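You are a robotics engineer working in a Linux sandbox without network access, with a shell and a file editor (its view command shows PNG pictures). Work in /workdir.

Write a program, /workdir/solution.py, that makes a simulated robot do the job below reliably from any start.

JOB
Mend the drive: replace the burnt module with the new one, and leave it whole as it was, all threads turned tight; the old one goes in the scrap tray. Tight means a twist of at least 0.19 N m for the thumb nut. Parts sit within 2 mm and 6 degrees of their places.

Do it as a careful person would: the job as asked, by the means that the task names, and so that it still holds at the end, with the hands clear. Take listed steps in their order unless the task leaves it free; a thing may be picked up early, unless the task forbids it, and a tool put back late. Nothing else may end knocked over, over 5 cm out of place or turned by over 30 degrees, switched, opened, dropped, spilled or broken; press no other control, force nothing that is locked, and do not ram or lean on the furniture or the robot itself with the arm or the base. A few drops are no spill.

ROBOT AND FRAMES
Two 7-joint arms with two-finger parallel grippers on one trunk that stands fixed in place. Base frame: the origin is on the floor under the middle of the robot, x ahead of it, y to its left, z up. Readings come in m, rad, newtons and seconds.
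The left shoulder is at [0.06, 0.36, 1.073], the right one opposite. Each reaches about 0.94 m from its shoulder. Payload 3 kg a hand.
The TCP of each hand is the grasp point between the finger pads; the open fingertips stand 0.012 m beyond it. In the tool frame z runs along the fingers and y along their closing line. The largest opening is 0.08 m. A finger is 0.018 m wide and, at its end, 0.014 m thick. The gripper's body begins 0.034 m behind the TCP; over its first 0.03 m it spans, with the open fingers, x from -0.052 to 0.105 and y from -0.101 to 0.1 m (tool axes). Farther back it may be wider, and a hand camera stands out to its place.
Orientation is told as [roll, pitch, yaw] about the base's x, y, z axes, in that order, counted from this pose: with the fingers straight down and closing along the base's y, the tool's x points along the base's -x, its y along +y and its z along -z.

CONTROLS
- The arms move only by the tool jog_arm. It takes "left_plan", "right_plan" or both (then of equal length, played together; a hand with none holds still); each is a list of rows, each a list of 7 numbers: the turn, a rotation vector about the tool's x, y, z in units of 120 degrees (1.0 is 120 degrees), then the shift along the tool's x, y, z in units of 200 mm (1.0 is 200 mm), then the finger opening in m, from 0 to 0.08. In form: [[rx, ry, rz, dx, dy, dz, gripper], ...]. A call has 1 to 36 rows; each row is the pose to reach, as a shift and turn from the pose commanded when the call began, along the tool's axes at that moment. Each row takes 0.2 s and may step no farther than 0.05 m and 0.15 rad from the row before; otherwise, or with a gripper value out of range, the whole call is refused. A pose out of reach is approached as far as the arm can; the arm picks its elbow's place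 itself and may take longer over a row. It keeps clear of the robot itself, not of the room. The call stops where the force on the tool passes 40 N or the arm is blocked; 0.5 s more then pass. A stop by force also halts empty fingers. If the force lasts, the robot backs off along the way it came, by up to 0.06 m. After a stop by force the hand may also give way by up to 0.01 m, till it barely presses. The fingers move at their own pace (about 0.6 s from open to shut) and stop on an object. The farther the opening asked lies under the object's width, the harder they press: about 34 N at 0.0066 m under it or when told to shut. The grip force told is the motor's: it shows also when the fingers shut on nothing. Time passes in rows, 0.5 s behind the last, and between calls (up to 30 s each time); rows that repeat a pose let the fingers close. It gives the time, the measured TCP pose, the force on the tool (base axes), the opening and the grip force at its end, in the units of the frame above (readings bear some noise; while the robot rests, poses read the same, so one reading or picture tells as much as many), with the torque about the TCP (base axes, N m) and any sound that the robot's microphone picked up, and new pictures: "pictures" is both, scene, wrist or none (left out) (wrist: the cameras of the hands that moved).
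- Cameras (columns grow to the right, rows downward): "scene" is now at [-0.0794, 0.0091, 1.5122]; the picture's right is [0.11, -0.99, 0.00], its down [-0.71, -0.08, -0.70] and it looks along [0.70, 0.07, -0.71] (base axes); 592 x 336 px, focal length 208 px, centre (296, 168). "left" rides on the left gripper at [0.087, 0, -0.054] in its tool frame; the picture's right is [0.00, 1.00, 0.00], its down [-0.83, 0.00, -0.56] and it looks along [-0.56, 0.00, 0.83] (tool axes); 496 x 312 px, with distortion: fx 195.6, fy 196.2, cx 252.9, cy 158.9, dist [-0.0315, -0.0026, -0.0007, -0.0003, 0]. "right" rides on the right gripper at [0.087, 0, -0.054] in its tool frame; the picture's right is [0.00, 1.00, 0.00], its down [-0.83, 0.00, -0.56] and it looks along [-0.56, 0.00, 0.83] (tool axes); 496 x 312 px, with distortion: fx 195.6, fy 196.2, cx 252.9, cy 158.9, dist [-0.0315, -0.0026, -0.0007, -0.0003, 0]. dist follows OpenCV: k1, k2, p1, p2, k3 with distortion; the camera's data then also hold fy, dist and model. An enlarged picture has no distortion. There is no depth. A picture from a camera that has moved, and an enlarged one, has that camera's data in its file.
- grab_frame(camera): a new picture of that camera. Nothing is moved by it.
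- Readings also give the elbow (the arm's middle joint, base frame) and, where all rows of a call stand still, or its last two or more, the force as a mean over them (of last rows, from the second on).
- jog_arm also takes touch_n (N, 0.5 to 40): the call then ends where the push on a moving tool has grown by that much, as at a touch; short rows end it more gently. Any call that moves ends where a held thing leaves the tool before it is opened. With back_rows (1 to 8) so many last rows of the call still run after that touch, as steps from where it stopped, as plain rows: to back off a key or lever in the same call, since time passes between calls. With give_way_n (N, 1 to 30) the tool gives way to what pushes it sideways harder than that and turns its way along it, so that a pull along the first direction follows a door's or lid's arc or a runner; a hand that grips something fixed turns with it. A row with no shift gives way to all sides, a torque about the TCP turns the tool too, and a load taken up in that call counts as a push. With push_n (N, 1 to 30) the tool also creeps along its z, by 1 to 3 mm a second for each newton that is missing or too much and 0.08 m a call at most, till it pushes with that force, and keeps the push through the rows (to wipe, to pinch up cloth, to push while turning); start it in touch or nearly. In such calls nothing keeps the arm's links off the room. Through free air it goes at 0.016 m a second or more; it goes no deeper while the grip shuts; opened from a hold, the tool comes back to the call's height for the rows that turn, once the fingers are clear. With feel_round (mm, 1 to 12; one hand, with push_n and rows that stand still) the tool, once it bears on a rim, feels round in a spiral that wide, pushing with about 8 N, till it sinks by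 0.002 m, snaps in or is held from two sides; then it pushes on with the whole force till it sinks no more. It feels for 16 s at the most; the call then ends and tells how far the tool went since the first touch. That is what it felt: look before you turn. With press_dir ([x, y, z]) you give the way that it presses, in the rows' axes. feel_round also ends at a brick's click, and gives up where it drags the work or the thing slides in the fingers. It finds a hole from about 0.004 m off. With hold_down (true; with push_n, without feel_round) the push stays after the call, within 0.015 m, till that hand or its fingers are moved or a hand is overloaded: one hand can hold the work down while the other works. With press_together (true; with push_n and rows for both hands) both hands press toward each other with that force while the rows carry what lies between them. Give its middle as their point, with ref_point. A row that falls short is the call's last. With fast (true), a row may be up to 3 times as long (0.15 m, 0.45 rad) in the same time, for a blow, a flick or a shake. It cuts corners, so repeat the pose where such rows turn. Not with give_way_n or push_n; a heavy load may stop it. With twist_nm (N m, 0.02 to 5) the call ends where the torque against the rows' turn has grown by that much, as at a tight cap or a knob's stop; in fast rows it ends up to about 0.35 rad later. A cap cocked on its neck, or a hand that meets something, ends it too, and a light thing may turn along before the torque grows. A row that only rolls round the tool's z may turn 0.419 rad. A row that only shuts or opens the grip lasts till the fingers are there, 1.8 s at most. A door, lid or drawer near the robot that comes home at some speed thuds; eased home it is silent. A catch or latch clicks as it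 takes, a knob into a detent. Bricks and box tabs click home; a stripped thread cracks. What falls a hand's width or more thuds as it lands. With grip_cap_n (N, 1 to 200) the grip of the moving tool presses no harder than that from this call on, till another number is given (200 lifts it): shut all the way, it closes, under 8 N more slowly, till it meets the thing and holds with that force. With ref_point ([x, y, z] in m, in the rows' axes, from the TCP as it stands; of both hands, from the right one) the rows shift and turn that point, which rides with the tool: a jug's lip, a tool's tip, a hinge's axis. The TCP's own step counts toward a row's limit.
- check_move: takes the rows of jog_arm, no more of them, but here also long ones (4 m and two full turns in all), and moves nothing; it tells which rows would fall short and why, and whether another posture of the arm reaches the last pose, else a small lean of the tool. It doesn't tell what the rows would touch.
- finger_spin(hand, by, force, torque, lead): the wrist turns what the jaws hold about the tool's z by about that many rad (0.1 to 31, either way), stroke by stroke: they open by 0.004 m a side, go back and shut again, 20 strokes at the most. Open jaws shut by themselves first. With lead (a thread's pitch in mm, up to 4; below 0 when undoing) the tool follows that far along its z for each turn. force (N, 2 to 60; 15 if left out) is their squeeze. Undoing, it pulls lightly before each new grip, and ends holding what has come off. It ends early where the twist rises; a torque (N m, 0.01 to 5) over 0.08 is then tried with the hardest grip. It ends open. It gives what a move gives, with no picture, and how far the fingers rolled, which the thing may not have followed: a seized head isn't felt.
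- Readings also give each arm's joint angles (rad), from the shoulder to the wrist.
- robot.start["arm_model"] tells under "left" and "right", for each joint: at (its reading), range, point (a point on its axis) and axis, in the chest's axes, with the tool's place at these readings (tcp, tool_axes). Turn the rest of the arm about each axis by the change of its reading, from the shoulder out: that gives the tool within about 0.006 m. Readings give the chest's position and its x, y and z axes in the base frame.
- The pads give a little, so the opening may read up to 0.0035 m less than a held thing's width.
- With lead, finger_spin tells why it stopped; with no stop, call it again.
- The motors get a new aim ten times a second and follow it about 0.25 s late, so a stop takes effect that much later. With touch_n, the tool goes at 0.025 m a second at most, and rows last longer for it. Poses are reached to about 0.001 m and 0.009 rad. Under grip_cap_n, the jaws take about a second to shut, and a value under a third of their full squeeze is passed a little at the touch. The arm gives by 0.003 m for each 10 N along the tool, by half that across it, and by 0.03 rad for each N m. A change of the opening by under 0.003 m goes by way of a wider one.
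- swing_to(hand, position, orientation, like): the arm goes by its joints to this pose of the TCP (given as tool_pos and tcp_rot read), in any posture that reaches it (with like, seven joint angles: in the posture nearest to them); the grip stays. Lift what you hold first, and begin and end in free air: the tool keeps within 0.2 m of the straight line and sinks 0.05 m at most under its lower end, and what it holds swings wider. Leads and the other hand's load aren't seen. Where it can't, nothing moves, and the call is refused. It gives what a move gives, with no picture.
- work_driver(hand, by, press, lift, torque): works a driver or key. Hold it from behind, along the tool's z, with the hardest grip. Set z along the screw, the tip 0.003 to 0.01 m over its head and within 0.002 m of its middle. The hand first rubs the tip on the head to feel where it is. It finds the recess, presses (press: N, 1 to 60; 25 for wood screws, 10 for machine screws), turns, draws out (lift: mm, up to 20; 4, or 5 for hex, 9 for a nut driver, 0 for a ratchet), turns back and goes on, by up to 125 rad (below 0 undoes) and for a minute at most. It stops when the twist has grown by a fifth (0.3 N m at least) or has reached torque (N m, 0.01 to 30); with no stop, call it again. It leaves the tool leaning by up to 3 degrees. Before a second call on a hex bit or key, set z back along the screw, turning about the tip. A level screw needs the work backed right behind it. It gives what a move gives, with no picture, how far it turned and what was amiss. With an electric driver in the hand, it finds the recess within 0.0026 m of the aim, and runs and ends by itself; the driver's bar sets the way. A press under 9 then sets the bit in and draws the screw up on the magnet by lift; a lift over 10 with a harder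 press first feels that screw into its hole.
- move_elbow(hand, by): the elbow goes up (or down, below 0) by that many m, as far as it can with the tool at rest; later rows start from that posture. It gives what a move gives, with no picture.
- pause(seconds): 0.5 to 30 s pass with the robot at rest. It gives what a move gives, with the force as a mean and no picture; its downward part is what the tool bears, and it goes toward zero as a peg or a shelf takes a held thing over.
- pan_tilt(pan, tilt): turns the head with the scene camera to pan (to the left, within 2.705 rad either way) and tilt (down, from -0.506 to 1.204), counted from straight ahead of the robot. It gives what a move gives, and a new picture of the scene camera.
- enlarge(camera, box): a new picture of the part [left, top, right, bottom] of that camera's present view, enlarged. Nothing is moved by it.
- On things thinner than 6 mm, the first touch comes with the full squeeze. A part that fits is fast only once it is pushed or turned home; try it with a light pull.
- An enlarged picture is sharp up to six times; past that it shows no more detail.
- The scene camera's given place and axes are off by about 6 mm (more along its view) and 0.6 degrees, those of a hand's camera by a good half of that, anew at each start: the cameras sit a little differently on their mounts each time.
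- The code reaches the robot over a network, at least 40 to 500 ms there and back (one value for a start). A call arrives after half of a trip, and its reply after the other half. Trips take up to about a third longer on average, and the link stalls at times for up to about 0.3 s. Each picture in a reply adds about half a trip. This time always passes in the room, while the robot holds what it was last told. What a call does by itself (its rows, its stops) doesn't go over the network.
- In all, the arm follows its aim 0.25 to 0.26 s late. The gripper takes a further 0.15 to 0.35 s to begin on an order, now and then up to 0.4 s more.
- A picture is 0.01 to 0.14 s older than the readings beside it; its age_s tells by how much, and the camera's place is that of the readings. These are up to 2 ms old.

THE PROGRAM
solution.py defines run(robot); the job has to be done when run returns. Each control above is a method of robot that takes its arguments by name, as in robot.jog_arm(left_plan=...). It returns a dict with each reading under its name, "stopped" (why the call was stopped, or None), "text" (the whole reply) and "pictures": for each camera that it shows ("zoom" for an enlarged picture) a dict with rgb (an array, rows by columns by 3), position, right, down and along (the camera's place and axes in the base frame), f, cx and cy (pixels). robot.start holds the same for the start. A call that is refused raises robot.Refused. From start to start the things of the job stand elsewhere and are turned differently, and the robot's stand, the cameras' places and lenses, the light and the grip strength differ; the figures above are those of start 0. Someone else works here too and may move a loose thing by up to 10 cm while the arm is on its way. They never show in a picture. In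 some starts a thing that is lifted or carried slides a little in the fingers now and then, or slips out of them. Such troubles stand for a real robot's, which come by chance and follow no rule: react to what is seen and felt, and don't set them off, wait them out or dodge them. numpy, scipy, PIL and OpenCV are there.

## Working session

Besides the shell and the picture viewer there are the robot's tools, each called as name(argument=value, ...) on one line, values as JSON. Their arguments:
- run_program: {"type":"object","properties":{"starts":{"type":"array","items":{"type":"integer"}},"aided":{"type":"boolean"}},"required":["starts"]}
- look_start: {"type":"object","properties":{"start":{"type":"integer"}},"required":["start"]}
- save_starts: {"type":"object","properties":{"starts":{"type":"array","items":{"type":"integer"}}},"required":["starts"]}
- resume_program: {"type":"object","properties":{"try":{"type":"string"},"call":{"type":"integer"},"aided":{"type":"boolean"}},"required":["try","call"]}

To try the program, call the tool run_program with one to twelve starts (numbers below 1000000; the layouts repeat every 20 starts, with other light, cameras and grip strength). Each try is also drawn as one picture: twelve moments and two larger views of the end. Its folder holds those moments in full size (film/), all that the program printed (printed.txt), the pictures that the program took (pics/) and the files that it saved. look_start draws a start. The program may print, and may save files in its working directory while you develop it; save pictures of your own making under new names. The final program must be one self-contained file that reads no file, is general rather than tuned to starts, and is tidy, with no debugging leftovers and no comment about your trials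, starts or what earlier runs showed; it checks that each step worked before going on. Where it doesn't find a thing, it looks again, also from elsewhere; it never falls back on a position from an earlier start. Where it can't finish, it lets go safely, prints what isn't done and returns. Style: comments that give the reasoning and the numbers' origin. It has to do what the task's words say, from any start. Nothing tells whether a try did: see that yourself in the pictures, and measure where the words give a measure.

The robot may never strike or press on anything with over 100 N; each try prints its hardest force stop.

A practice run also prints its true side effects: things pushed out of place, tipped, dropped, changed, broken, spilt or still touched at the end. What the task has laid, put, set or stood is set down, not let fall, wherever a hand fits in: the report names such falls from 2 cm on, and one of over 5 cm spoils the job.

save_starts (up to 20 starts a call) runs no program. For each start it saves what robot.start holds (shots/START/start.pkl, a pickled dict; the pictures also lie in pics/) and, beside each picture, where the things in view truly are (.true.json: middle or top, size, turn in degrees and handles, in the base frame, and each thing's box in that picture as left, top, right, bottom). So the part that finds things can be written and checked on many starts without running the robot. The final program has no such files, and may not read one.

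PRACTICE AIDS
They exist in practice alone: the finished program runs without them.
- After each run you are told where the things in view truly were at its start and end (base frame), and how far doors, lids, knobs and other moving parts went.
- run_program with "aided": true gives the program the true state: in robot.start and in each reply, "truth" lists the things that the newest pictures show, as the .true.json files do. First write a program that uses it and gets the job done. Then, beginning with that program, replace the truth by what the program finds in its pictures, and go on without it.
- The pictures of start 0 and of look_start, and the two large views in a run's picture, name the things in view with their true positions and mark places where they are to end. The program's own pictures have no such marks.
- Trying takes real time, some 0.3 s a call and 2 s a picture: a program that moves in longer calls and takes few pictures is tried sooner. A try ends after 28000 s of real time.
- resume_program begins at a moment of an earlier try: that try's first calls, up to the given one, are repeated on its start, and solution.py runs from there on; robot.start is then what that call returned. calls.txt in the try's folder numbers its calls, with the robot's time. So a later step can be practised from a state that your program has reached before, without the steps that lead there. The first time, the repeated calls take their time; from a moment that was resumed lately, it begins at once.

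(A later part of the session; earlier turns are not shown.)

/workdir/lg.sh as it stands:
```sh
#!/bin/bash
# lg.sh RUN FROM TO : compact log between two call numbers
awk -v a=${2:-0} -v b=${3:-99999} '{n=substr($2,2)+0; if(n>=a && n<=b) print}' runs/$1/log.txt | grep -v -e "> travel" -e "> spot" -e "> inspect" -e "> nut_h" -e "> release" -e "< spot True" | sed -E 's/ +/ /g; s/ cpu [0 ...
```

```bash
cd /workdir; ./lg.sh 027_start8 252 580 | cut -c1-175 | grep -v "^.*match" | head -330 | tail -215
```

```text
884.9 #354 jog n1 rz0.00 d [-0.1 -0.5 0.7] g0.0 -> [768.8 66.6 853.4] j7 -1.53 gap 49.1 F [0.7, 1.2, -0.4] Tz 0.02 
886.0 #355 jog n1 rz0.00 d [0.3 0.4 0.5] g0.0 -> [769.7 66.5 852.3] j7 -1.54 gap 49.1 F [0.3, 0.5, -0.6] Tz 0.0 
888.2 #356 jog n6 rz0.00 d [-0.1 -0.3 8.4] g0.0 {'touch_n': 10} -> [769.4 66.7 844.1] j7 -1.53 gap 49.1 F [0.5, -0.2, -0.4] Tz 0.0 
890.7 #357 jog n8 rz0.00 d [-0.2 0.2 30.7] g0.0 {'touch_n': 12} -> [769.5 66.8 813.4] j7 -1.53 gap 49.1 F [-0.1, 0.1, 0.6] Tz 0.0 
892.0 #358 jog n2 rz0.00 d [-0.2 -0. 1.5] g0.0 {'touch_n': 6} -> [769.8 66.7 812.9] j7 -1.54 gap 49.1 F [-1.0, -0.5, 3.4] Tz -0.01 
894.1 #359 jog n1 rz0.00 d [0. 0. 0.] g60.1 -> [769. 66.7 811.5] j7 -1.54 gap 60.2 F [0.8, -0.1, 0.4] Tz 0.02 
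895.9 #360 jog n4 rz0.00 d [0.4 0.4 -31.4] g60.1 -> [769.4 66.7 842.5] j7 -1.54 gap 60.2 F [-0.2, -0.1, -0.8] Tz -0.01 
897.5 #361 jog n3 rz0.00 d [-1. -0.8 -40.3] g80.0 -> [769.3 66.5 882.4] j7 -1.54 gap 79.8 F [-0.7, -0.4, 0.4] Tz 0.01 
897.5 #361 > check_seated fan
897.5 #362 > fit finger guard
897.5 #362 > pick finger guard
901.6 #363 jog n7 rz-0.00 d [-65.6 -122.4 82.6] g80.0 -> [630.4 79.9 801.] j7 -1.31 gap 79.8 F [-0.2, 0.3, -0.2] Tz 0.0 
901.6 #364 > take finger guard
904.5 #365 jog n2 rz-0.00 d [-0.9 0.1 21.9] g64.0 -> [629.1 78.5 779.9] j7 -1.29 gap 64.2 F [-0.2, 1.0, -0.5] Tz -0.01 
905.9 #366 jog n2 rz-0.00 d [0.5 0.5 10.9] g64.0 -> [629.1 78.3 767.9] j7 -1.28 gap 64.2 F [0.1, 0.4, -0.1] Tz 0.03 
907.2 #367 jog n1 rz0.00 d [0.7 0.4 -1.1] g64.0 -> [630.7 79.7 768.2] j7 -1.28 gap 64.2 F [0.1, 0.2, -0.2] Tz -0.02 
908.5 #368 jog n1 rz0.00 d [-1.4 -0.2 -0.8] g64.0 -> [630.3 78.5 769.4] j7 -1.29 gap 64.2 F [0.5, -0.2, -0.1] Tz 0.0 
910.4 #369 jog n4 rz-0.01 d [-0.1 -0.4 15.9] g64.0 {'touch_n': 10} -> [629. 77.7 754.1] j7 -1.28 gap 64.2 F [0.3, 1.2, -0.3] Tz 0.02 
911.5 #370 jog n1 rz0.00 d [1.2 0.2 0.6] g64.0 -> [630.3 77.9 752.6] j7 -1.27 gap 64.2 F [0.0, 0.2, -0.9] Tz 0.0 
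913.8 #371 jog n1 rz0.00 d [0. 0. 0.] g0.0 -> [630.4 77.6 752.8] j7 -1.27 gap 48.9 F [-0.4, -0.2, -0.2] Tz 0.02 
913.8 #371 > lift
915.6 #372 jog n4 rz0.00 d [0.1 0. -17.] g0.0 {'touch_n': 6} -> [630.9 78. 769.7] j7 -1.28 gap 48.9 F [-0.2, 0.1, -0.7] Tz 0.0 
915.6 #373 < held True finger guard tool off grip [-0.5 0.3 0.9] [-0. 0.4 -0.1] ERR [-0.2 -0.6 -0.1] y-0.1 tilt 0
919.9 #374 jog n11 rz-0.00 d [65.2 122.3 -92.5] g0.0 -> [770.2 65.8 862.2] j7 -1.53 gap 48.9 F [-0.3, 0.2, 0.3] Tz -0.04 
919.9 #374 > line_up
919.9 #375 < held True finger guard tool off grip [-0.4 0.3 0.7] [0.1 0.6 -0.1] ERR [-0.4 -0.8 0.4] y-0.2 tilt 0
923.8 #377 jog n2 rz-0.00 d [-0.7 -0.7 12.] g0.0 -> [769. 65.7 849.4] j7 -1.52 gap 48.9 F [0.0, 0.1, -0.6] Tz -0.03 
925.0 #378 jog n1 rz-0.00 d [-0.3 -0.1 -0.9] g0.0 -> [768.9 65.7 851.] j7 -1.52 gap 48.9 F [-0.4, -0.1, -0.1] Tz -0.03 
926.1 #379 jog n1 rz-0.00 d [-0.3 -0. 0.7] g0.0 -> [768.1 65.6 850.4] j7 -1.52 gap 48.9 F [0.5, -0.7, 0.3] Tz 0.02 
928.5 #380 jog n7 rz0.01 d [0.2 0.6 9.1] g0.0 {'touch_n': 10} -> [768. 65.3 842.1] j7 -1.52 gap 48.9 F [-0.1, -0.6, 0.0] Tz -0.01 
930.4 #381 jog n5 rz0.00 d [0.4 0.6 16.3] g0.0 {'touch_n': 12} -> [769. 65.1 826.] j7 -1.52 gap 48.9 F [-0.8, 0.4, -0.3] Tz 0.03 
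931.8 #382 jog n2 rz-0.00 d [0.1 -0.4 1.7] g0.0 {'touch_n': 6} -> [769.2 65.1 825.5] j7 -1.52 gap 48.9 F [-1.5, 0.5, 2.8] Tz -0.01 
933.5 #383 jog n1 rz0.00 d [0. 0. 0.] g59.9 -> [768.3 65.6 824.1] j7 -1.52 gap 60.0 F [0.4, 0.4, -0.6] Tz 0.0 
935.2 #384 jog n4 rz-0.00 d [0.4 1.1 -31.4] g59.9 -> [769.6 64.9 855.8] j7 -1.53 gap 60.0 F [-0.2, -0.1, -1.1] Tz 0.02 
936.6 #385 jog n2 rz0.00 d [0.6 -1.3 -27.] g80.0 -> [769.2 65.1 882.3] j7 -1.54 gap 79.9 F [0.8, -0.3, 0.1] Tz -0.02 
936.6 #385 > check_seated finger guard
936.6 #386 > screw_on first nut
936.6 #386 > start_nut first nut
936.6 #386 > pick first nut
941.1 #387 jog n8 rz-0.28 d [-160.6 -144.5 78.6] g80.0 -> [563.6 9.5 804.9] j7 -0.88 gap 79.9 F [0.3, -0.3, -0.3] Tz 0.02 
941.1 #388 > take first nut
943.3 #389 jog n2 rz-0.00 d [-0.3 -4.6 20.8] g38.5 -> [557.6 10.3 783.5] j7 -0.85 gap 38.2 F [-0.3, -0.2, 0.3] Tz 0.02 
944.5 #390 jog n1 rz0.01 d [0.8 1.3 9.5] g38.5 -> [558.8 11.5 773.5] j7 -0.86 gap 38.2 F [0.6, 1.0, 0.7] Tz -0.04 
945.7 #391 jog n1 rz-0.00 d [-0.7 0.5 -0.5] g38.5 -> [558.8 11.4 773.7] j7 -0.86 gap 38.2 F [0.2, -1.3, 0.5] Tz 0.0 
946.8 #392 jog n1 rz-0.00 d [-0.6 0.4 -0.3] g38.5 -> [558.6 10.2 775.1] j7 -0.85 gap 38.2 F [-0.3, 0.0, 0.3] Tz -0.01 
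948.8 #393 jog n5 rz0.01 d [0.6 0.3 19.1] g38.5 {'touch_n': 10} -> [558.5 10.7 755.9] j7 -0.84 gap 38.2 F [-0.4, 0.3, -0.3] Tz 0.0 
950.2 #394 jog n1 rz0.00 d [0. 0. 0.] g20.5 -> [558.4 10.7 756.2] j7 -0.84 gap 23.7 F [-0.2, 0.4, -0.6] Tz -0.02 
951.5 #395 jog n1 rz0.00 d [0. 0. 0.] g0.0 -> [558.4 10.7 756.2] j7 -0.84 gap 23.3 F [-0.3, 0.0, -0.2] Tz 0.02 
951.5 #395 > lift
953.3 #396 jog n4 rz-0.00 d [0. 0. -17.] g0.0 {'touch_n': 6} -> [558.2 9.7 772.3] j7 -0.85 gap 23.3 F [-0.6, 0.2, -0.4] Tz 0.0 
953.3 #397 < held True first nut tool off grip [1. 0.3 -0.9] [0. 1.3 0.] ERR [-0.8 -1.7 -1.1] y-22.1 tilt 0
960.5 #398 jog n26 rz-2.87 d [77.5 168.8 -93.6] g0.0 -> [742.2 34.6 865.9] j7 1.46 gap 23.3 F [0.1, -0.3, -1.1] Tz -0.01 
961.8 #399 jog n2 rz-0.10 d [-3.5 -5. -0.4] g0.0 -> [748.2 35.1 866.2] j7 1.55 gap 23.3 F [0.2, 0.1, -0.5] Tz -0.01 
961.8 #399 > line_up
961.8 #400 < held True first nut tool off grip [-0.8 0.5 0.7] [0. -1.6 0.] ERR [-0.1 -1. 0.8] y22.3 tilt 0
965.6 #402 jog n2 rz0.00 d [-3.4 -0.4 13.8] g0.0 -> [749.6 37.6 852.6] j7 1.55 gap 23.3 F [-0.1, -0.5, -0.6] Tz 0.03 
965.6 #403 < held True first nut tool off grip [-0.7 0.4 0.6] [0. -1.6 0.] ERR [-0. -0.2 0.4] y22.3 tilt 0
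969.1 #405 jog n1 rz0.00 d [-0.5 -0.5 -0.5] g0.0 -> [750.5 38.9 852.7] j7 1.54 gap 23.3 F [0.0, 0.4, -1.8] Tz -0.01 
970.2 #406 jog n1 rz-0.01 d [1.2 0.2 -0.2] g0.0 -> [750.2 37.6 852.9] j7 1.54 gap 23.3 F [-0.3, 0.5, -0.2] Tz 0.0 
971.4 #407 jog n1 rz0.01 d [-0.1 0.5 0.] g0.0 -> [749.7 37.7 853.] j7 1.54 gap 23.3 F [0.4, -0.6, -0.2] Tz 0.01 
973.8 #408 jog n7 rz-0.01 d [-0.3 0. 9.1] g0.0 {'touch_n': 5} -> [749.6 37.2 848.9] j7 1.55 gap 23.3 F [0.4, -0.5, 0.3] Tz 0.01 TOUCH7ged by as much 
978.1 #409 jog n16 rz4.71 d [0. 0. 0.] g0.0 {'push_n': 4} -> [748.9 36.7 844.3] j7 -2.89 gap 23.3 F [-3.7, -2.5, 0.7] Tz -0.02 
982.5 #410 jog n13 rz-4.71 d [-0. -0. -0.] g35.0 -> [750.2 37.9 842.7] j7 1.53 gap 35.3 F [0.8, 0.5, -0.7] Tz 0.0 
982.5 #411 < nut_height 0.005174052369432913 (748.7 37.1 828.2 y152.6 t0.0) ERR [-0.3 0.1 -0.3] y-22.4 tilt 0
985.4 #412 jog n1 rz-0.00 d [0.9 0.6 -1.6] g35.0 -> [749.1 36.6 844.6] j7 1.52 gap 35.3 F [0.1, -0.3, -0.2] Tz 0.05 
986.7 #413 jog n1 rz0.00 d [0. 0. 0.] g20.5 -> [749. 36.7 844.5] j7 1.52 gap 23.7 F [-0.1, 0.4, 0.0] Tz -0.01 
990.1 #414 jog n12 rz4.71 d [0. 0. 0.7] g20.5 {'twist_nm': 0.12} -> [748.3 36.7 843.7] j7 -2.89 gap 23.7 F [-1.4, -3.7, -0.2] Tz 0.05 
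994.1 #415 jog n13 rz-4.71 d [-0. -0. -0.] g35.0 -> [747.8 37.1 843.2] j7 1.52 gap 34.8 F [0.5, 0.2, -1.0] Tz -0.05 
994.1 #416 < nut_height 0.00439145077074099 (748.7 37.2 827.4 y152.8 t0.0) ERR [-0.3 0.2 -0.1] y21.8 tilt 0
997.2 #417 jog n1 rz-0.00 d [-0.5 -0.9 0.] g35.0 -> [748.8 37.2 843.4] j7 1.51 gap 34.8 F [0.1, 0.1, 0.1] Tz -0.02 
998.6 #418 jog n1 rz0.00 d [0. 0. 0.] g20.5 -> [748.7 37.3 843.4] j7 1.51 gap 23.5 F [0.5, 1.1, -0.1] Tz 0.01 
1002.0 #419 jog n12 rz4.71 d [0. 0. 0.7] g20.5 {'twist_nm': 0.12} -> [748.1 37.2 842.7] j7 -2.89 gap 23.5 F [-3.6, -1.1, -1.1] Tz -0.02 
1006.2 #420 jog n13 rz-4.71 d [-0. -0. -0.] g35.0 -> [749.2 37.8 842.9] j7 1.50 gap 34.6 F [0.1, -0.4, 0.6] Tz 0.0 
1006.2 #421 < nut_height 0.003483474136572795 (748.5 37.1 826.5 y153.1 t0.0) ERR [0.5 0.1 -0.] y-21.9 tilt 0
1009.5 #422 jog n1 rz0.00 d [0. 0. 0.] g20.5 -> [749. 37.8 843.1] j7 1.50 gap 23.9 F [-0.5, 0.7, -0.6] Tz -0.02 
1013.1 #423 jog n12 rz4.71 d [0. 0. 0.7] g20.5 {'twist_nm': 0.12} -> [748.2 36.4 842.3] j7 -2.90 gap 23.9 F [-5.8, 1.2, 0.2] Tz 0.0 
1017.0 #424 jog n13 rz-4.71 d [-0. -0. -0.] g35.0 -> [749.6 37.3 842.2] j7 1.51 gap 34.5 F [-0.4, 0.0, -0.5] Tz -0.01 
1017.0 #425 < nut_height 0.0029398010993657575 (749.3 36.3 825.9 y153.5 t0.0) ERR [0.3 0.3 0.4] y-21.5 tilt 0
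1020.0 #426 jog n1 rz-0.00 d [0.6 -0.5 0.6] g35.0 -> [749.1 36.4 841.5] j7 1.50 gap 34.5 F [-0.9, 0.4, 0.3] Tz 0.02 
1021.5 #427 jog n1 rz0.00 d [0. 0. 0.] g20.5 -> [749.2 36.5 841.6] j7 1.50 gap 23.8 F [0.6, 0.9, -0.1] Tz -0.02 
1025.0 #428 jog n12 rz4.71 d [0. 0. 0.7] g20.5 {'twist_nm': 0.12} -> [748.6 36. 840.9] j7 -2.90 gap 23.8 F [-3.1, -2.0, 0.5] Tz -0.06 
1029.1 #429 jog n13 rz-4.71 d [-0. -0. -0.] g35.0 -> [749.2 36.6 841.2] j7 1.51 gap 34.4 F [-0.3, -0.3, 0.2] Tz -0.03 
1029.1 #430 < nut_height 0.002037200070746925 (749.2 36.1 825.0 y152.9 t0.0) ERR [0.2 0.1 -0.5] y-22.1 tilt 0
1032.2 #431 jog n1 rz0.00 d [0. 0. 0.] g20.5 -> [749.6 36.8 841.3] j7 1.51 gap 23.6 F [-0.9, -0.4, 0.3] Tz -0.03 
1035.7 #432 jog n12 rz4.71 d [0. 0. 0.7] g20.5 {'twist_nm': 0.12} -> [748.5 35.6 840.6] j7 -2.90 gap 23.9 F [-6.0, 3.7, 4.5] Tz -0.01 
1039.9 #433 jog n13 rz-4.71 d [-0. -0. -0.] g35.0 -> [749.8 36.2 841.] j7 1.50 gap 34.6 F [0.3, -0.4, -1.0] Tz -0.01 
1039.9 #434 < nut_height 0.0014011314290720556 (749.6 35.5 824.4 y153.4 t0.0) ERR [0.6 0.5 -0.1] y-21.6 tilt 0
1042.9 #435 jog n1 rz-0.00 d [0.7 -0.3 0.4] g35.0 -> [749.6 35.1 839.9] j7 1.49 gap 34.6 F [0.2, -0.8, -0.4] Tz -0.01 
1044.2 #436 jog n1 rz0.00 d [0. 0. 0.] g20.5 -> [749.3 34.8 840.2] j7 1.50 gap 23.7 F [0.4, 0.2, 1.1] Tz -0.02 
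1047.6 #437 jog n12 rz4.71 d [0. 0. 0.7] g20.5 {'twist_nm': 0.12} -> [749.2 35. 839.3] j7 -2.89 gap 23.7 F [-0.3, -3.2, -0.3] Tz 0.0 
1051.5 #438 jog n13 rz-4.71 d [-0. -0. -0.] g35.0 -> [749.1 36.2 839.7] j7 1.50 gap 34.7 F [0.9, 0.7, 0.3] Tz -0.01 
1051.5 #439 < nut_height 0.0006515563413579395 (749.3 35.7 823.7 y153.3 t0.0) ERR [0.3 0.7 0.2] y22.3 tilt 0
1054.5 #440 jog n1 rz0.00 d [0.7 -0.7 -0.1] g35.0 -> [750.2 35.4 839.4] j7 1.49 gap 34.7 F [0.3, -1.0, 0.9] Tz -0.03 
1056.1 #441 jog n1 rz0.00 d [0. 0. 0.] g20.5 -> [749.8 35.4 839.5] j7 1.49 gap 23.4 F [0.4, -0.4, 0.2] Tz 0.04 
1059.5 #442 jog n12 rz4.71 d [0. 0. 0.7] g20.5 {'twist_nm': 0.12} -> [748.6 35.1 838.6] j7 -2.90 gap 23.4 F [-4.4, 0.6, -0.5] Tz 0.03 
1063.9 #443 jog n13 rz-4.71 d [-0. -0. -0.] g35.0 -> [750. 34.3 838.8] j7 1.50 gap 35.0 F [-0.2, 0.3, -0.6] Tz 0.01 
1063.9 #444 < nut_height -0.00010918961814176953 (749.2 35.2 822.9 y153.1 t0.0) ERR [0.2 0.2 0.4] y-21.9 tilt 0
1066.7 #445 jog n1 rz-0.00 d [-0.7 0.7 -0.1] g35.0 -> [748.9 35.6 839.] j7 1.49 gap 35.0 F [-0.3, 0.2, -0.1] Tz -0.03 
1068.2 #446 jog n1 rz0.00 d [0. 0. 0.] g20.5 -> [749.1 35.4 838.9] j7 1.49 gap 23.6 F [1.4, -2.0, 0.2] Tz 0.04 
1070.7 #447 jog n12 rz4.71 d [0. 0. 0.7] g20.5 {'twist_nm': 0.12} -> [749.1 34.3 838.5] j7 -0.60 gap 23.6 F [-0.2, 0.0, 0.4] Tz 0.01 STOP stopped in row 7 (left hand): the tor
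1073.4 #448 jog n7 rz-2.36 d [-0. -0. -0.] g35.0 -> [748.4 34.5 838.3] j7 1.58 gap 34.6 F [-0.6, -0.7, 0.2] Tz -0.04 
1073.4 #449 < nut_height -0.0006608701726964483 (748.9 35.0 822.3 y-66.6 t0.0) ERR [-0.1 0. -0.2] y22.4 tilt 0
1073.4 #449 > screw_on second nut
1073.4 #449 > start_nut second nut
1073.4 #449 > pick second nut
1077.8 #450 jog n8 rz-0.17 d [-108.6 93.3 33.4] g80.0 -> [702.2 168.1 805.3] j7 1.53 gap 79.9 F [-0.2, 0.0, -0.9] Tz -0.03 
1077.8 #451 > take second nut
1080.8 #452 jog n2 rz-0.00 d [-0.8 1.7 21.] g38.5 -> [700.5 169.5 784.1] j7 1.54 gap 38.1 F [0.4, 0.0, -0.2] Tz 0.02 
1082.2 #453 jog n2 rz0.00 d [0.7 0.1 10.1] g38.5 -> [700.5 169.4 774.2] j7 1.54 gap 38.1 F [0.2, 0.5, -0.2] Tz 0.02 
1084.3 #454 jog n5 rz-0.00 d [0.7 0. 18.2] g38.5 {'touch_n': 10} -> [700.4 168.7 756.8] j7 1.53 gap 38.1 F [0.2, 0.0, 0.7] Tz -0.01 
1085.4 #455 jog n1 rz-0.00 d [-0.1 0.1 0.8] g38.5 -> [700.3 169.3 756.] j7 1.52 gap 38.1 F [0.8, 0.1, 0.0] Tz -0.02 
1086.8 #456 jog n1 rz0.00 d [0. 0. 0.] g20.5 -> [700.2 169.2 755.6] j7 1.52 gap 23.8 F [-0.3, 0.3, 0.2] Tz -0.05 
1088.4 #457 jog n1 rz0.00 d [0. 0. 0.] g0.0 -> [700.2 169.2 755.6] j7 1.52 gap 23.4 F [0.6, 0.7, 0.9] Tz 0.0 
1088.4 #457 > lift
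1090.2 #458 jog n4 rz-0.00 d [0.1 -0.1 -17.] g0.0 {'touch_n': 6} -> [699.7 169.3 772.3] j7 1.53 gap 23.4 F [0.0, 0.0, -0.7] Tz -0.02 
1090.2 #459 < held True second nut tool off grip [0.4 0.3 0.6] [0.1 0.8 0.] ERR [0. 0.5 -0.6] y-22.4 tilt 0
1094.1 #460 jog n10 rz0.18 d [55.7 -101.4 -91.8] g0.0 -> [788. 96.8 864.3] j7 1.49 gap 23.4 F [0.0, -0.2, 0.2] Tz -0.03 
1094.1 #460 > line_up
1094.1 #461 < held True second nut tool off grip [0. 0.3 1.] [0.1 -1. -0.] ERR [-0. -0.7 0.5] y-22.2 tilt 1
1098.0 #463 jog n2 rz0.01 d [0.3 0.1 11.6] g0.0 -> [788. 95.7 852.3] j7 1.47 gap 23.4 F [-0.9, 0.4, -0.7] Tz -0.01 
1099.3 #464 jog n1 rz-0.01 d [0.5 0.2 -0.2] g0.0 -> [787.7 94.6 853.1] j7 1.48 gap 23.4 F [-1.2, 0.0, -0.2] Tz -0.02 
1100.5 #465 jog n1 rz0.00 d [-0.7 0.4 0.6] g0.0 -> [787.4 95.4 852.7] j7 1.48 gap 23.4 F [0.8, 0.7, -1.2] Tz -0.02 
1102.8 #466 jog n7 rz-0.00 d [-0. -0.2 9.2] g0.0 {'touch_n': 5} -> [787.8 95.7 844.2] j7 1.48 gap 23.4 F [0.3, -0.6, -2.2] Tz 0.03 TOUCH7ged by as much 
1107.1 #467 jog n16 rz4.71 d [0. 0. 0.] g0.0 {'push_n': 4} -> [787.8 95.9 843.4] j7 -2.96 gap 23.4 F [1.3, -1.2, 2.5] Tz -0.03 
1111.3 #468 jog n13 rz-4.71 d [-0. -0. -0.] g35.0 -> [787.2 95.6 840.7] j7 1.48 gap 35.3 F [-0.4, -0.9, 0.7] Tz -0.03 
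1111.3 #469 < nut_height 0.0053875606395845654 (787.6 95.7 828.4 y158.4 t0.0) ERR [-0.4 -0.3 -0.1] y-21.6 tilt 0
1114.2 #470 jog n1 rz0.00 d [-0.7 -0.3 -4.6] g35.0 -> [788.4 96.2 844.4] j7 1.47 gap 35.3 F [0.6, -0.2, 0.0] Tz 0.04 
1116.0 #471 jog n1 rz0.00 d [0. 0. 0.] g20.5 -> [787.8 95.5 844.4] j7 1.47 gap 23.9 F [-0.8, -0.6, 0.7] Tz 0.01 
1119.3 #472 jog n12 rz4.71 d [0. 0. 0.7] g20.5 {'twist_nm': 0.12} -> [787.5 96. 843.7] j7 -2.95 gap 23.9 F [0.8, -0.9, 0.5] Tz -0.04 
1123.1 #473 jog n13 rz-4.71 d [-0. -0. -0.] g35.0 -> [787.6 96.4 844.8] j7 1.47 gap 34.7 F [-0.5, 0.0, -0.8] Tz -0.02 
1123.1 #474 < nut_height 0.004879609388830919 (787.2 96.2 827.9 y158.5 t0.0) ERR [-0.8 0.2 0.4] y-22.5 tilt 0
1126.0 #475 jog n1 rz-0.00 d [0.2 0.5 1.3] g35.0 -> [787. 96.3 843.2] j7 1.47 gap 34.7 F [-0.2, -0.2, -1.1] Tz -0.02 
1127.3 #476 jog n1 rz0.00 d [0. 0. 0.] g20.5 -> [787.1 96.6 843.1] j7 1.47 gap 23.7 F [0.0, 0.1, 0.1] Tz 0.02 
1130.7 #477 jog n12 rz4.71 d [0. 0. 0.7] g20.5 {'twist_nm': 0.12} -> [787.3 96.5 842.4] j7 -2.96 gap 23.7 F [0.1, 1.8, -0.9] Tz 0.02 
1134.4 #478 jog n13 rz-4.71 d [-0. -0. -0.] g35.0 -> [787.7 96.5 843.1] j7 1.48 gap 34.9 F [-0.4, 0.5, -0.8] Tz -0.02 
1134.4 #479 < nut_height 0.003993805777583459 (786.7 96.4 827.0 y158.5 t0.0) ERR [-0.3 -0.6 0.5] y-22.5 tilt 0
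1137.8 #480 jog n1 rz0.00 d [0. 0. 0.] g20.5 -> [787.4 96.7 843.] j7 1.48 gap 23.8 F [-1.1, 1.5, -0.3] Tz -0.02 
1141.3 #481 jog n12 rz4.71 d [0. 0. 0.7] g20.5 {'twist_nm': 0.12} -> [787. 96.5 841.9] j7 -2.95 gap 23.8 F [0.9, -0.2, 0.9] Tz 0.0 
1145.1 #482 jog n13 rz-4.71 d [-0. -0. -0.] g35.0 -> [787.4 96.1 840.9] j7 1.48 gap 34.5 F [-0.2, 0.1, 0.3] Tz -0.02 
1145.1 #483 < nut_height 0.0032787084105913022 (787.1 96.6 826.3 y158.3 t0.0) ERR [0.1 -0.4 0.8] y22.3 tilt 0
1148.1 #484 jog n1 rz-0.00 d [0.1 0.6 -0.9] g35.0 -> [786.5 96.6 842.3] j7 1.47 gap 34.5 F [1.4, 0.0, -0.4] Tz -0.02 
1149.7 #485 jog n1 rz0.00 d [0. 0. 0.] g20.5 -> [786.8 96.6 842.8] j7 1.47 gap 23.8 F [0.1, 0.8, 0.4] Tz 0.03 
1153.0 #486 jog n12 rz4.71 d [0. 0. 0.7] g20.5 {'twist_nm': 0.12} -> [787. 96.7 842.] j7 -2.95 gap 23.8 F [-0.9, 1.1, 0.0] Tz 0.01 
1156.8 #487 jog n13 rz-4.71 d [-0. -0. -0.] g35.0 -> [785.7 95.8 842.1] j7 1.48 gap 34.7 F [0.1, -0.4, 0.1] Tz -0.02 
1156.8 #488 < nut_height 0.002740071094886498 (786.6 96.8 825.7 y158.6 t0.0) ERR [-0.4 -0.2 0.2] y-22.4 tilt 0
1159.8 #489 jog n1 rz-0.00 d [-1.4 -0.1 0.3] g35.0 -> [787.5 97.3 842.2] j7 1.47 gap 34.7 F [0.1, 0.0, -0.6] Tz -0.02 
1161.3 #490 jog n1 rz0.00 d [0. 0. 0.] g20.5 -> [787.3 97.4 841.9] j7 1.47 gap 23.7 F [-0.3, -0.3, -0.4] Tz 0.0 
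1164.7 #491 jog n12 rz4.71 d [0. 0. 0.7] g20.5 {'twist_nm': 0.12} -> [786.5 97.1 841.2] j7 -2.96 gap 23.7 F [-2.8, -1.1, 0.2] Tz 0.0 
1168.7 #492 jog n13 rz-4.71 d [-0. -0. -0.] g35.0 -> [787.6 98. 840.6] j7 1.48 gap 35.1 F [-0.5, 1.1, -0.8] Tz -0.01 
1168.7 #493 < nut_height 0.0016485701642570127 (786.7 96.8 824.6 y158.1 t0.0) ERR [-0.3 -0.2 0.1] y22.1 tilt 0
1171.7 #494 jog n1 rz-0.00 d [0.9 0.3 0.3] g35.0 -> [787.5 96.5 839.8] j7 1.47 gap 35.1 F [-0.2, -0.7, -0.1] Tz 0.01 
1173.3 #495 jog n1 rz0.00 d [0. 0. 0.] g20.5 -> [787.1 96.7 840.] j7 1.47 gap 23.9 F [-0.9, 0.4, 0.1] Tz -0.03 
1178.6 #496 jog n12 rz4.71 d [0. 0. 0.7] g20.5 {'twist_nm': 0.12} -> [787.2 96.8 839.3] j7 -2.95 gap 23.9 F [-0.6, 0.2, -0.2] Tz 0.01 
1182.4 #497 jog n13 rz-4.71 d [-0. -0. -0.] g35.0 -> [786.7 95.4 841.7] j7 1.49 gap 35.0 F [-1.4, -0.8, 0.3] Tz 0.01 
1182.4 #498 < nut_height 0.0011615459639480186 (786.6 96.9 824.2 y158.4 t0.0) ERR [-0.4 -0.1 0.7] y22.4 tilt 0
1186.2 #499 jog n1 rz0.00 d [-0.4 0.1 0.8] g35.0 -> [786.9 97.6 838.8] j7 1.48 gap 35.0 F [0.8, 0.3, -0.5] Tz -0.03 
1187.8 #500 jog n1 rz0.00 d [0. 0. 0.] g20.5 -> [787.2 97.6 839.] j7 1.48 gap 23.5 F [-0.5, -0.1, 0.5] Tz -0.02 
1189.2 #501 jog n12 rz4.71 d [0. 0. 0.7] g20.5 {'twist_nm': 0.12} -> [787.4 97.5 838.9] j7 1.11 gap 23.5 F [-1.7, 0.7, 0.3] Tz 0.07 STOP stopped in row 3 (left hand): the torq
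1191.0 #502 jog n2 rz0.00 d [0. 0. 0.] g35.0 -> [787.4 97.5 838.9] j7 1.11 gap 34.7 F [-0.7, -0.5, 0.4] Tz 0.0 
1191.0 #503 < nut_height 0.0010890369572441605 (786.9 97.0 824.1 y46.2 t0.0) ERR [-0.1 -0. 0.6] y22.2 tilt 0
1191.0 #503 > tighten second nut
1194.3 #504 jog n1 rz0.00 d [0. 0. 0.] g20.5 -> [787.4 97.5 838.9] j7 1.11 gap 23.6 F [0.0, -0.5, 0.3] Tz 0.01 
1195.9 #505 jog n1 rz0.00 d [0. 0. 0.] g0.0 -> [787.4 97.5 838.9] j7 1.11 gap 23.0 F [0.2, -0.1, 0.3] Tz 0.02 
1197.1 #506 jog n1 rz0.00 d [0. 0. 2.5] g0.0 -> [787.4 97.5 838.9] j7 1.11 gap 23.0 F [-1.5, 0.2, 3.2] Tz 0.02 
1197.1 #506 > wring
1198.2 #507 jog n1 rz0.04 d [0. 0. 0.] g0.0 -> [787.4 97.4 838.9] j7 1.07 gap 23.0 F [-1.8, -0.2, 4.7] Tz 0.05 
1199.4 #508 jog n1 rz0.12 d [0. 0. 0.] g0.0 -> [787.4 97.4 838.9] j7 0.96 gap 23.0 F [-2.3, 2.3, 5.6] Tz 0.06 
1200.6 #509 jog n1 rz0.12 d [0. 0. 0.] g0.0 -> [787.4 97.3 838.8] j7 0.84 gap 23.0 F [2.1, -1.1, 4.5] Tz 0.08 
1201.9 #510 jog n1 rz0.12 d [0. 0. 0.] g0.0 -> [787.4 97.2 838.8] j7 0.73 gap 23.0 F [-1.3, -1.5, 3.6] Tz 0.07 
1203.1 #511 jog n1 rz0.12 d [0. 0. 0.] g0.0 -> [787.4 97.1 838.7] j7 0.62 gap 23.0 F [0.1, 0.9, 3.9] Tz 0.09 
1204.3 #512 jog n1 rz0.12 d [0. 0. 0.] g0.0 -> [787.4 97.1 838.7] j7 0.51 gap 23.0 F [0.1, -1.1, 3.3] Tz 0.1 
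1205.4 #513 jog n1 rz0.12 d [0. 0. 0.] g0.0 -> [787.4 97. 838.7] j7 0.40 gap 23.0 F [1.1, -1.2, 2.6] Tz 0.06 
1206.6 #514 jog n1 rz0.12 d [0. 0. 0.] g0.0 -> [787.4 97. 838.7] j7 0.29 gap 23.0 F [1.5, -2.4, 2.7] Tz 0.07 
1207.9 #515 jog n1 rz0.12 d [0. 0. 0.] g0.0 -> [787.4 96.9 838.7] j7 0.18 gap 23.0 F [-1.8, -0.1, 4.5] Tz 0.04 
1209.0 #516 jog n1 rz0.12 d [0. 0. 0.] g0.0 -> [787.4 96.8 838.7] j7 0.07 gap 23.0 F [-1.1, 0.6, 6.8] Tz 0.06 
1210.2 #517 jog n1 rz0.12 d [0. 0. 0.] g0.0 -> [787.4 96.8 838.6] j7 -0.05 gap 23.0 F [-1.1, -2.5, 3.9] Tz 0.1 
1211.4 #518 jog n1 rz0.12 d [0. 0. 0.] g0.0 -> [787.6 96.6 838.6] j7 -0.16 gap 23.0 F [0.0, -0.6, 4.2] Tz 0.09 
1212.6 #519 jog n1 rz0.12 d [0. 0. 0.] g0.0 -> [787.5 96.6 838.6] j7 -0.27 gap 23.0 F [-0.9, 0.8, 5.3] Tz 0.09 
1213.7 #520 jog n1 rz0.12 d [0. 0. 0.] g0.0 -> [787.5 96.5 838.6] j7 -0.38 gap 23.0 F [-2.3, 0.6, 5.9] Tz 0.12 
1214.9 #521 jog n1 rz0.12 d [0. 0. 0.] g0.0 -> [787.4 96.5 838.6] j7 -0.50 gap 23.0 F [-1.0, -1.4, 4.2] Tz 0.16 
1216.1 #522 jog n1 rz0.12 d [0. 0. 0.] g0.0 -> [787.4 96.4 838.5] j7 -0.61 gap 23.0 F [-1.1, -1.9, 6.8] Tz 0.12 
1217.4 #523 jog n1 rz0.12 d [0. 0. 0.] g0.0 -> [787.3 96.4 838.5] j7 -0.72 gap 23.0 F [-1.3, -0.3, 4.9] Tz 0.14 
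1218.5 #524 jog n1 rz0.12 d [0. 0. 0.] g0.0 -> [787.3 96.4 838.5] j7 -0.83 gap 23.0 F [-1.6, -0.4, 5.2] Tz 0.16 
1219.6 #525 jog n1 rz0.12 d [0. 0. 0.] g0.0 -> [787.2 96.4 838.5] j7 -0.95 gap 23.0 F [1.3, -2.6, 3.1] Tz 0.11 
1220.8 #526 jog n1 rz0.12 d [0. 0. 0.] g0.0 -> [787.2 96.4 838.5] j7 -1.06 gap 23.0 F [-0.6, -1.7, 4.7] Tz 0.19 
1222.0 #527 jog n1 rz0.12 d [0. 0. 0.] g0.0 -> [787.1 96.4 838.4] j7 -1.17 gap 23.0 F [0.7, -3.2, 3.8] Tz 0.14 
1223.1 #528 jog n1 rz0.12 d [0. 0. 0.] g0.0 -> [787.1 96.7 838.3] j7 -1.28 gap 23.0 F [-1.6, -1.2, 4.8] Tz 0.13 
1224.3 #529 jog n1 rz0.12 d [0. 0. 0.] g0.0 -> [787.1 96.7 838.3] j7 -1.40 gap 23.0 F [-2.4, -1.7, 4.4] Tz 0.15 
1225.5 #530 jog n1 rz0.12 d [0. 0. 0.] g0.0 -> [787. 96.7 838.3] j7 -1.51 gap 23.0 F [-4.4, -1.0, 3.2] Tz 0.17 
1226.6 #531 jog n1 rz0.12 d [0. 0. 0.] g0.0 -> [787. 96.7 838.3] j7 -1.62 gap 23.0 F [-5.3, -0.7, 6.3] Tz 0.23 
1227.8 #532 jog n1 rz0.04 d [0. 0. 0.] g0.0 -> [787. 96.7 838.3] j7 -1.66 gap 23.0 F [-6.6, 1.1, 5.2] Tz 0.19 
1229.0 #533 jog n1 rz0.12 d [0. 0. 0.] g0.0 -> [787. 96.8 838.2] j7 -1.78 gap 23.0 F [-6.7, 1.7, 5.8] Tz 0.22 
1230.2 #534 jog n1 rz0.04 d [0. 0. 0.] g0.0 -> [786.9 96.8 838.2] j7 -1.82 gap 23.0 F [1.3, -1.6, 1.2] Tz 0.23 
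1231.3 #535 jog n1 rz0.04 d [0. 0. 0.] g0.0 -> [786.9 96.8 838.2] j7 -1.87 gap 23.0 F [0.6, 0.0, 4.9] Tz 0.15 
1232.4 #536 jog n1 rz0.12 d [0. 0. 0.] g0.0 -> [786.9 96.9 838.2] j7 -1.97 gap 23.0 F [-3.0, 0.7, 5.3] Tz 0.19 
1233.6 #537 jog n1 rz0.12 d [0. 0. 0.] g0.0 -> [786.9 97. 838.2] j7 -2.09 gap 23.0 F [-0.1, -3.3, 4.3] Tz 0.2 
1234.8 #538 jog n1 rz0.12 d [0. 0. 0.] g0.0 -> [786.8 97. 838.2] j7 -2.20 gap 23.0 F [0.8, -1.9, 3.7] Tz 0.23 
1236.0 #539 jog n1 rz0.04 d [0. 0. 0.] g0.0 -> [786.8 97. 838.1] j7 -2.25 gap 23.0 F [-3.0, 1.8, 5.4] Tz 0.26 
1237.2 #540 jog n1 rz0.04 d [0. 0. 0.] g0.0 -> [786.8 97. 838.1] j7 -2.29 gap 23.0 F [-1.7, 0.5, 4.9] Tz 0.21 
1238.4 #541 jog n1 rz0.12 d [0. 0. 0.] g0.0 -> [786.8 97.1 838.1] j7 -2.40 gap 23.0 F [-2.9, 1.0, 5.2] Tz 0.33 
1239.5 #542 jog n1 rz0.04 d [0. 0. 0.] g0.0 -> [786.8 97.1 838.1] j7 -2.44 gap 23.0 F [-4.0, 1.3, 3.7] Tz 0.3 
1240.7 #543 jog n1 rz0.04 d [0. 0. 0.] g0.0 -> [786.8 97.1 838.1] j7 -2.49 gap 23.0 F [-2.9, 1.5, 4.8] Tz 0.33 
1241.8 #544 jog n1 rz0.04 d [0. 0. 0.] g0.0 -> [786.9 97.1 838.1] j7 -2.53 gap 23.0 F [-3.3, 1.1, 3.4] Tz 0.32 
1243.1 #545 jog n1 rz0.04 d [0. 0. 0.] g0.0 -> [786.9 97.1 838.1] j7 -2.57 gap 23.0 F [-3.6, -0.7, 4.0] Tz 0.25 
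1244.2 #546 jog n1 rz0.04 d [0. 0. 0.] g0.0 -> [786.9 97.2 838.1] j7 -2.62 gap 23.0 F [-1.3, 0.9, 4.9] Tz 0.25 
1245.5 #547 jog n1 rz0.04 d [0. 0. 0.] g0.0 -> [786.9 97.2 838.1] j7 -2.66 gap 23.0 F [-2.1, -1.1, 4.9] Tz 0.25 
1246.6 #548 jog n1 rz0.04 d [0. 0. 0.] g0.0 -> [786.9 97.2 838.1] j7 -2.70 gap 23.0 F [-0.7, 0.0, 4.1] Tz 0.35 
1247.7 #549 jog n1 rz0.04 d [0. 0. 0.] g0.0 -> [786.9 97.2 838.1] j7 -2.74 gap 23.0 F [-2.8, 0.9, 5.7] Tz 0.3 
1249.0 #550 jog n1 rz0.04 d [0. 0. 0.] g0.0 -> [786.8 97. 838.1] j7 -2.78 gap 23.0 F [-2.3, -0.1, 4.5] Tz 0.25 
1250.2 #551 jog n1 rz0.04 d [0. 0. 0.] g0.0 -> [786.8 97. 838.1] j7 -2.83 gap 23.0 F [0.6, -0.9, 2.8] Tz 0.4 
1251.4 #552 jog n1 rz0.04 d [0. 0. 0.] g0.0 -> [786.9 97. 838.] j7 -2.88 gap 23.0 F [-3.5, 0.3, 4.8] Tz 0.41 
1252.5 #553 jog n1 rz0.00 d [-0. -0. -2.5] g0.0 -> [786.9 97. 838.1] j7 -2.88 gap 23.0 F [-3.2, -0.5, 1.4] Tz 0.26 
1254.1 #554 jog n1 rz0.00 d [0. 0. 0.] g35.0 -> [788. 98.1 838.9] j7 -2.88 gap 35.5 F [-0.3, -0.3, -0.1] Tz 0.01 
1255.9 #555 jog n4 rz0.00 d [-0.1 0. -30.] g35.0 -> [787.1 96.6 867.3] j7 -2.88 gap 35.5 F [-0.3, 0.5, 0.4] Tz 0.02 
1255.9 #555 > tighten first nut
```

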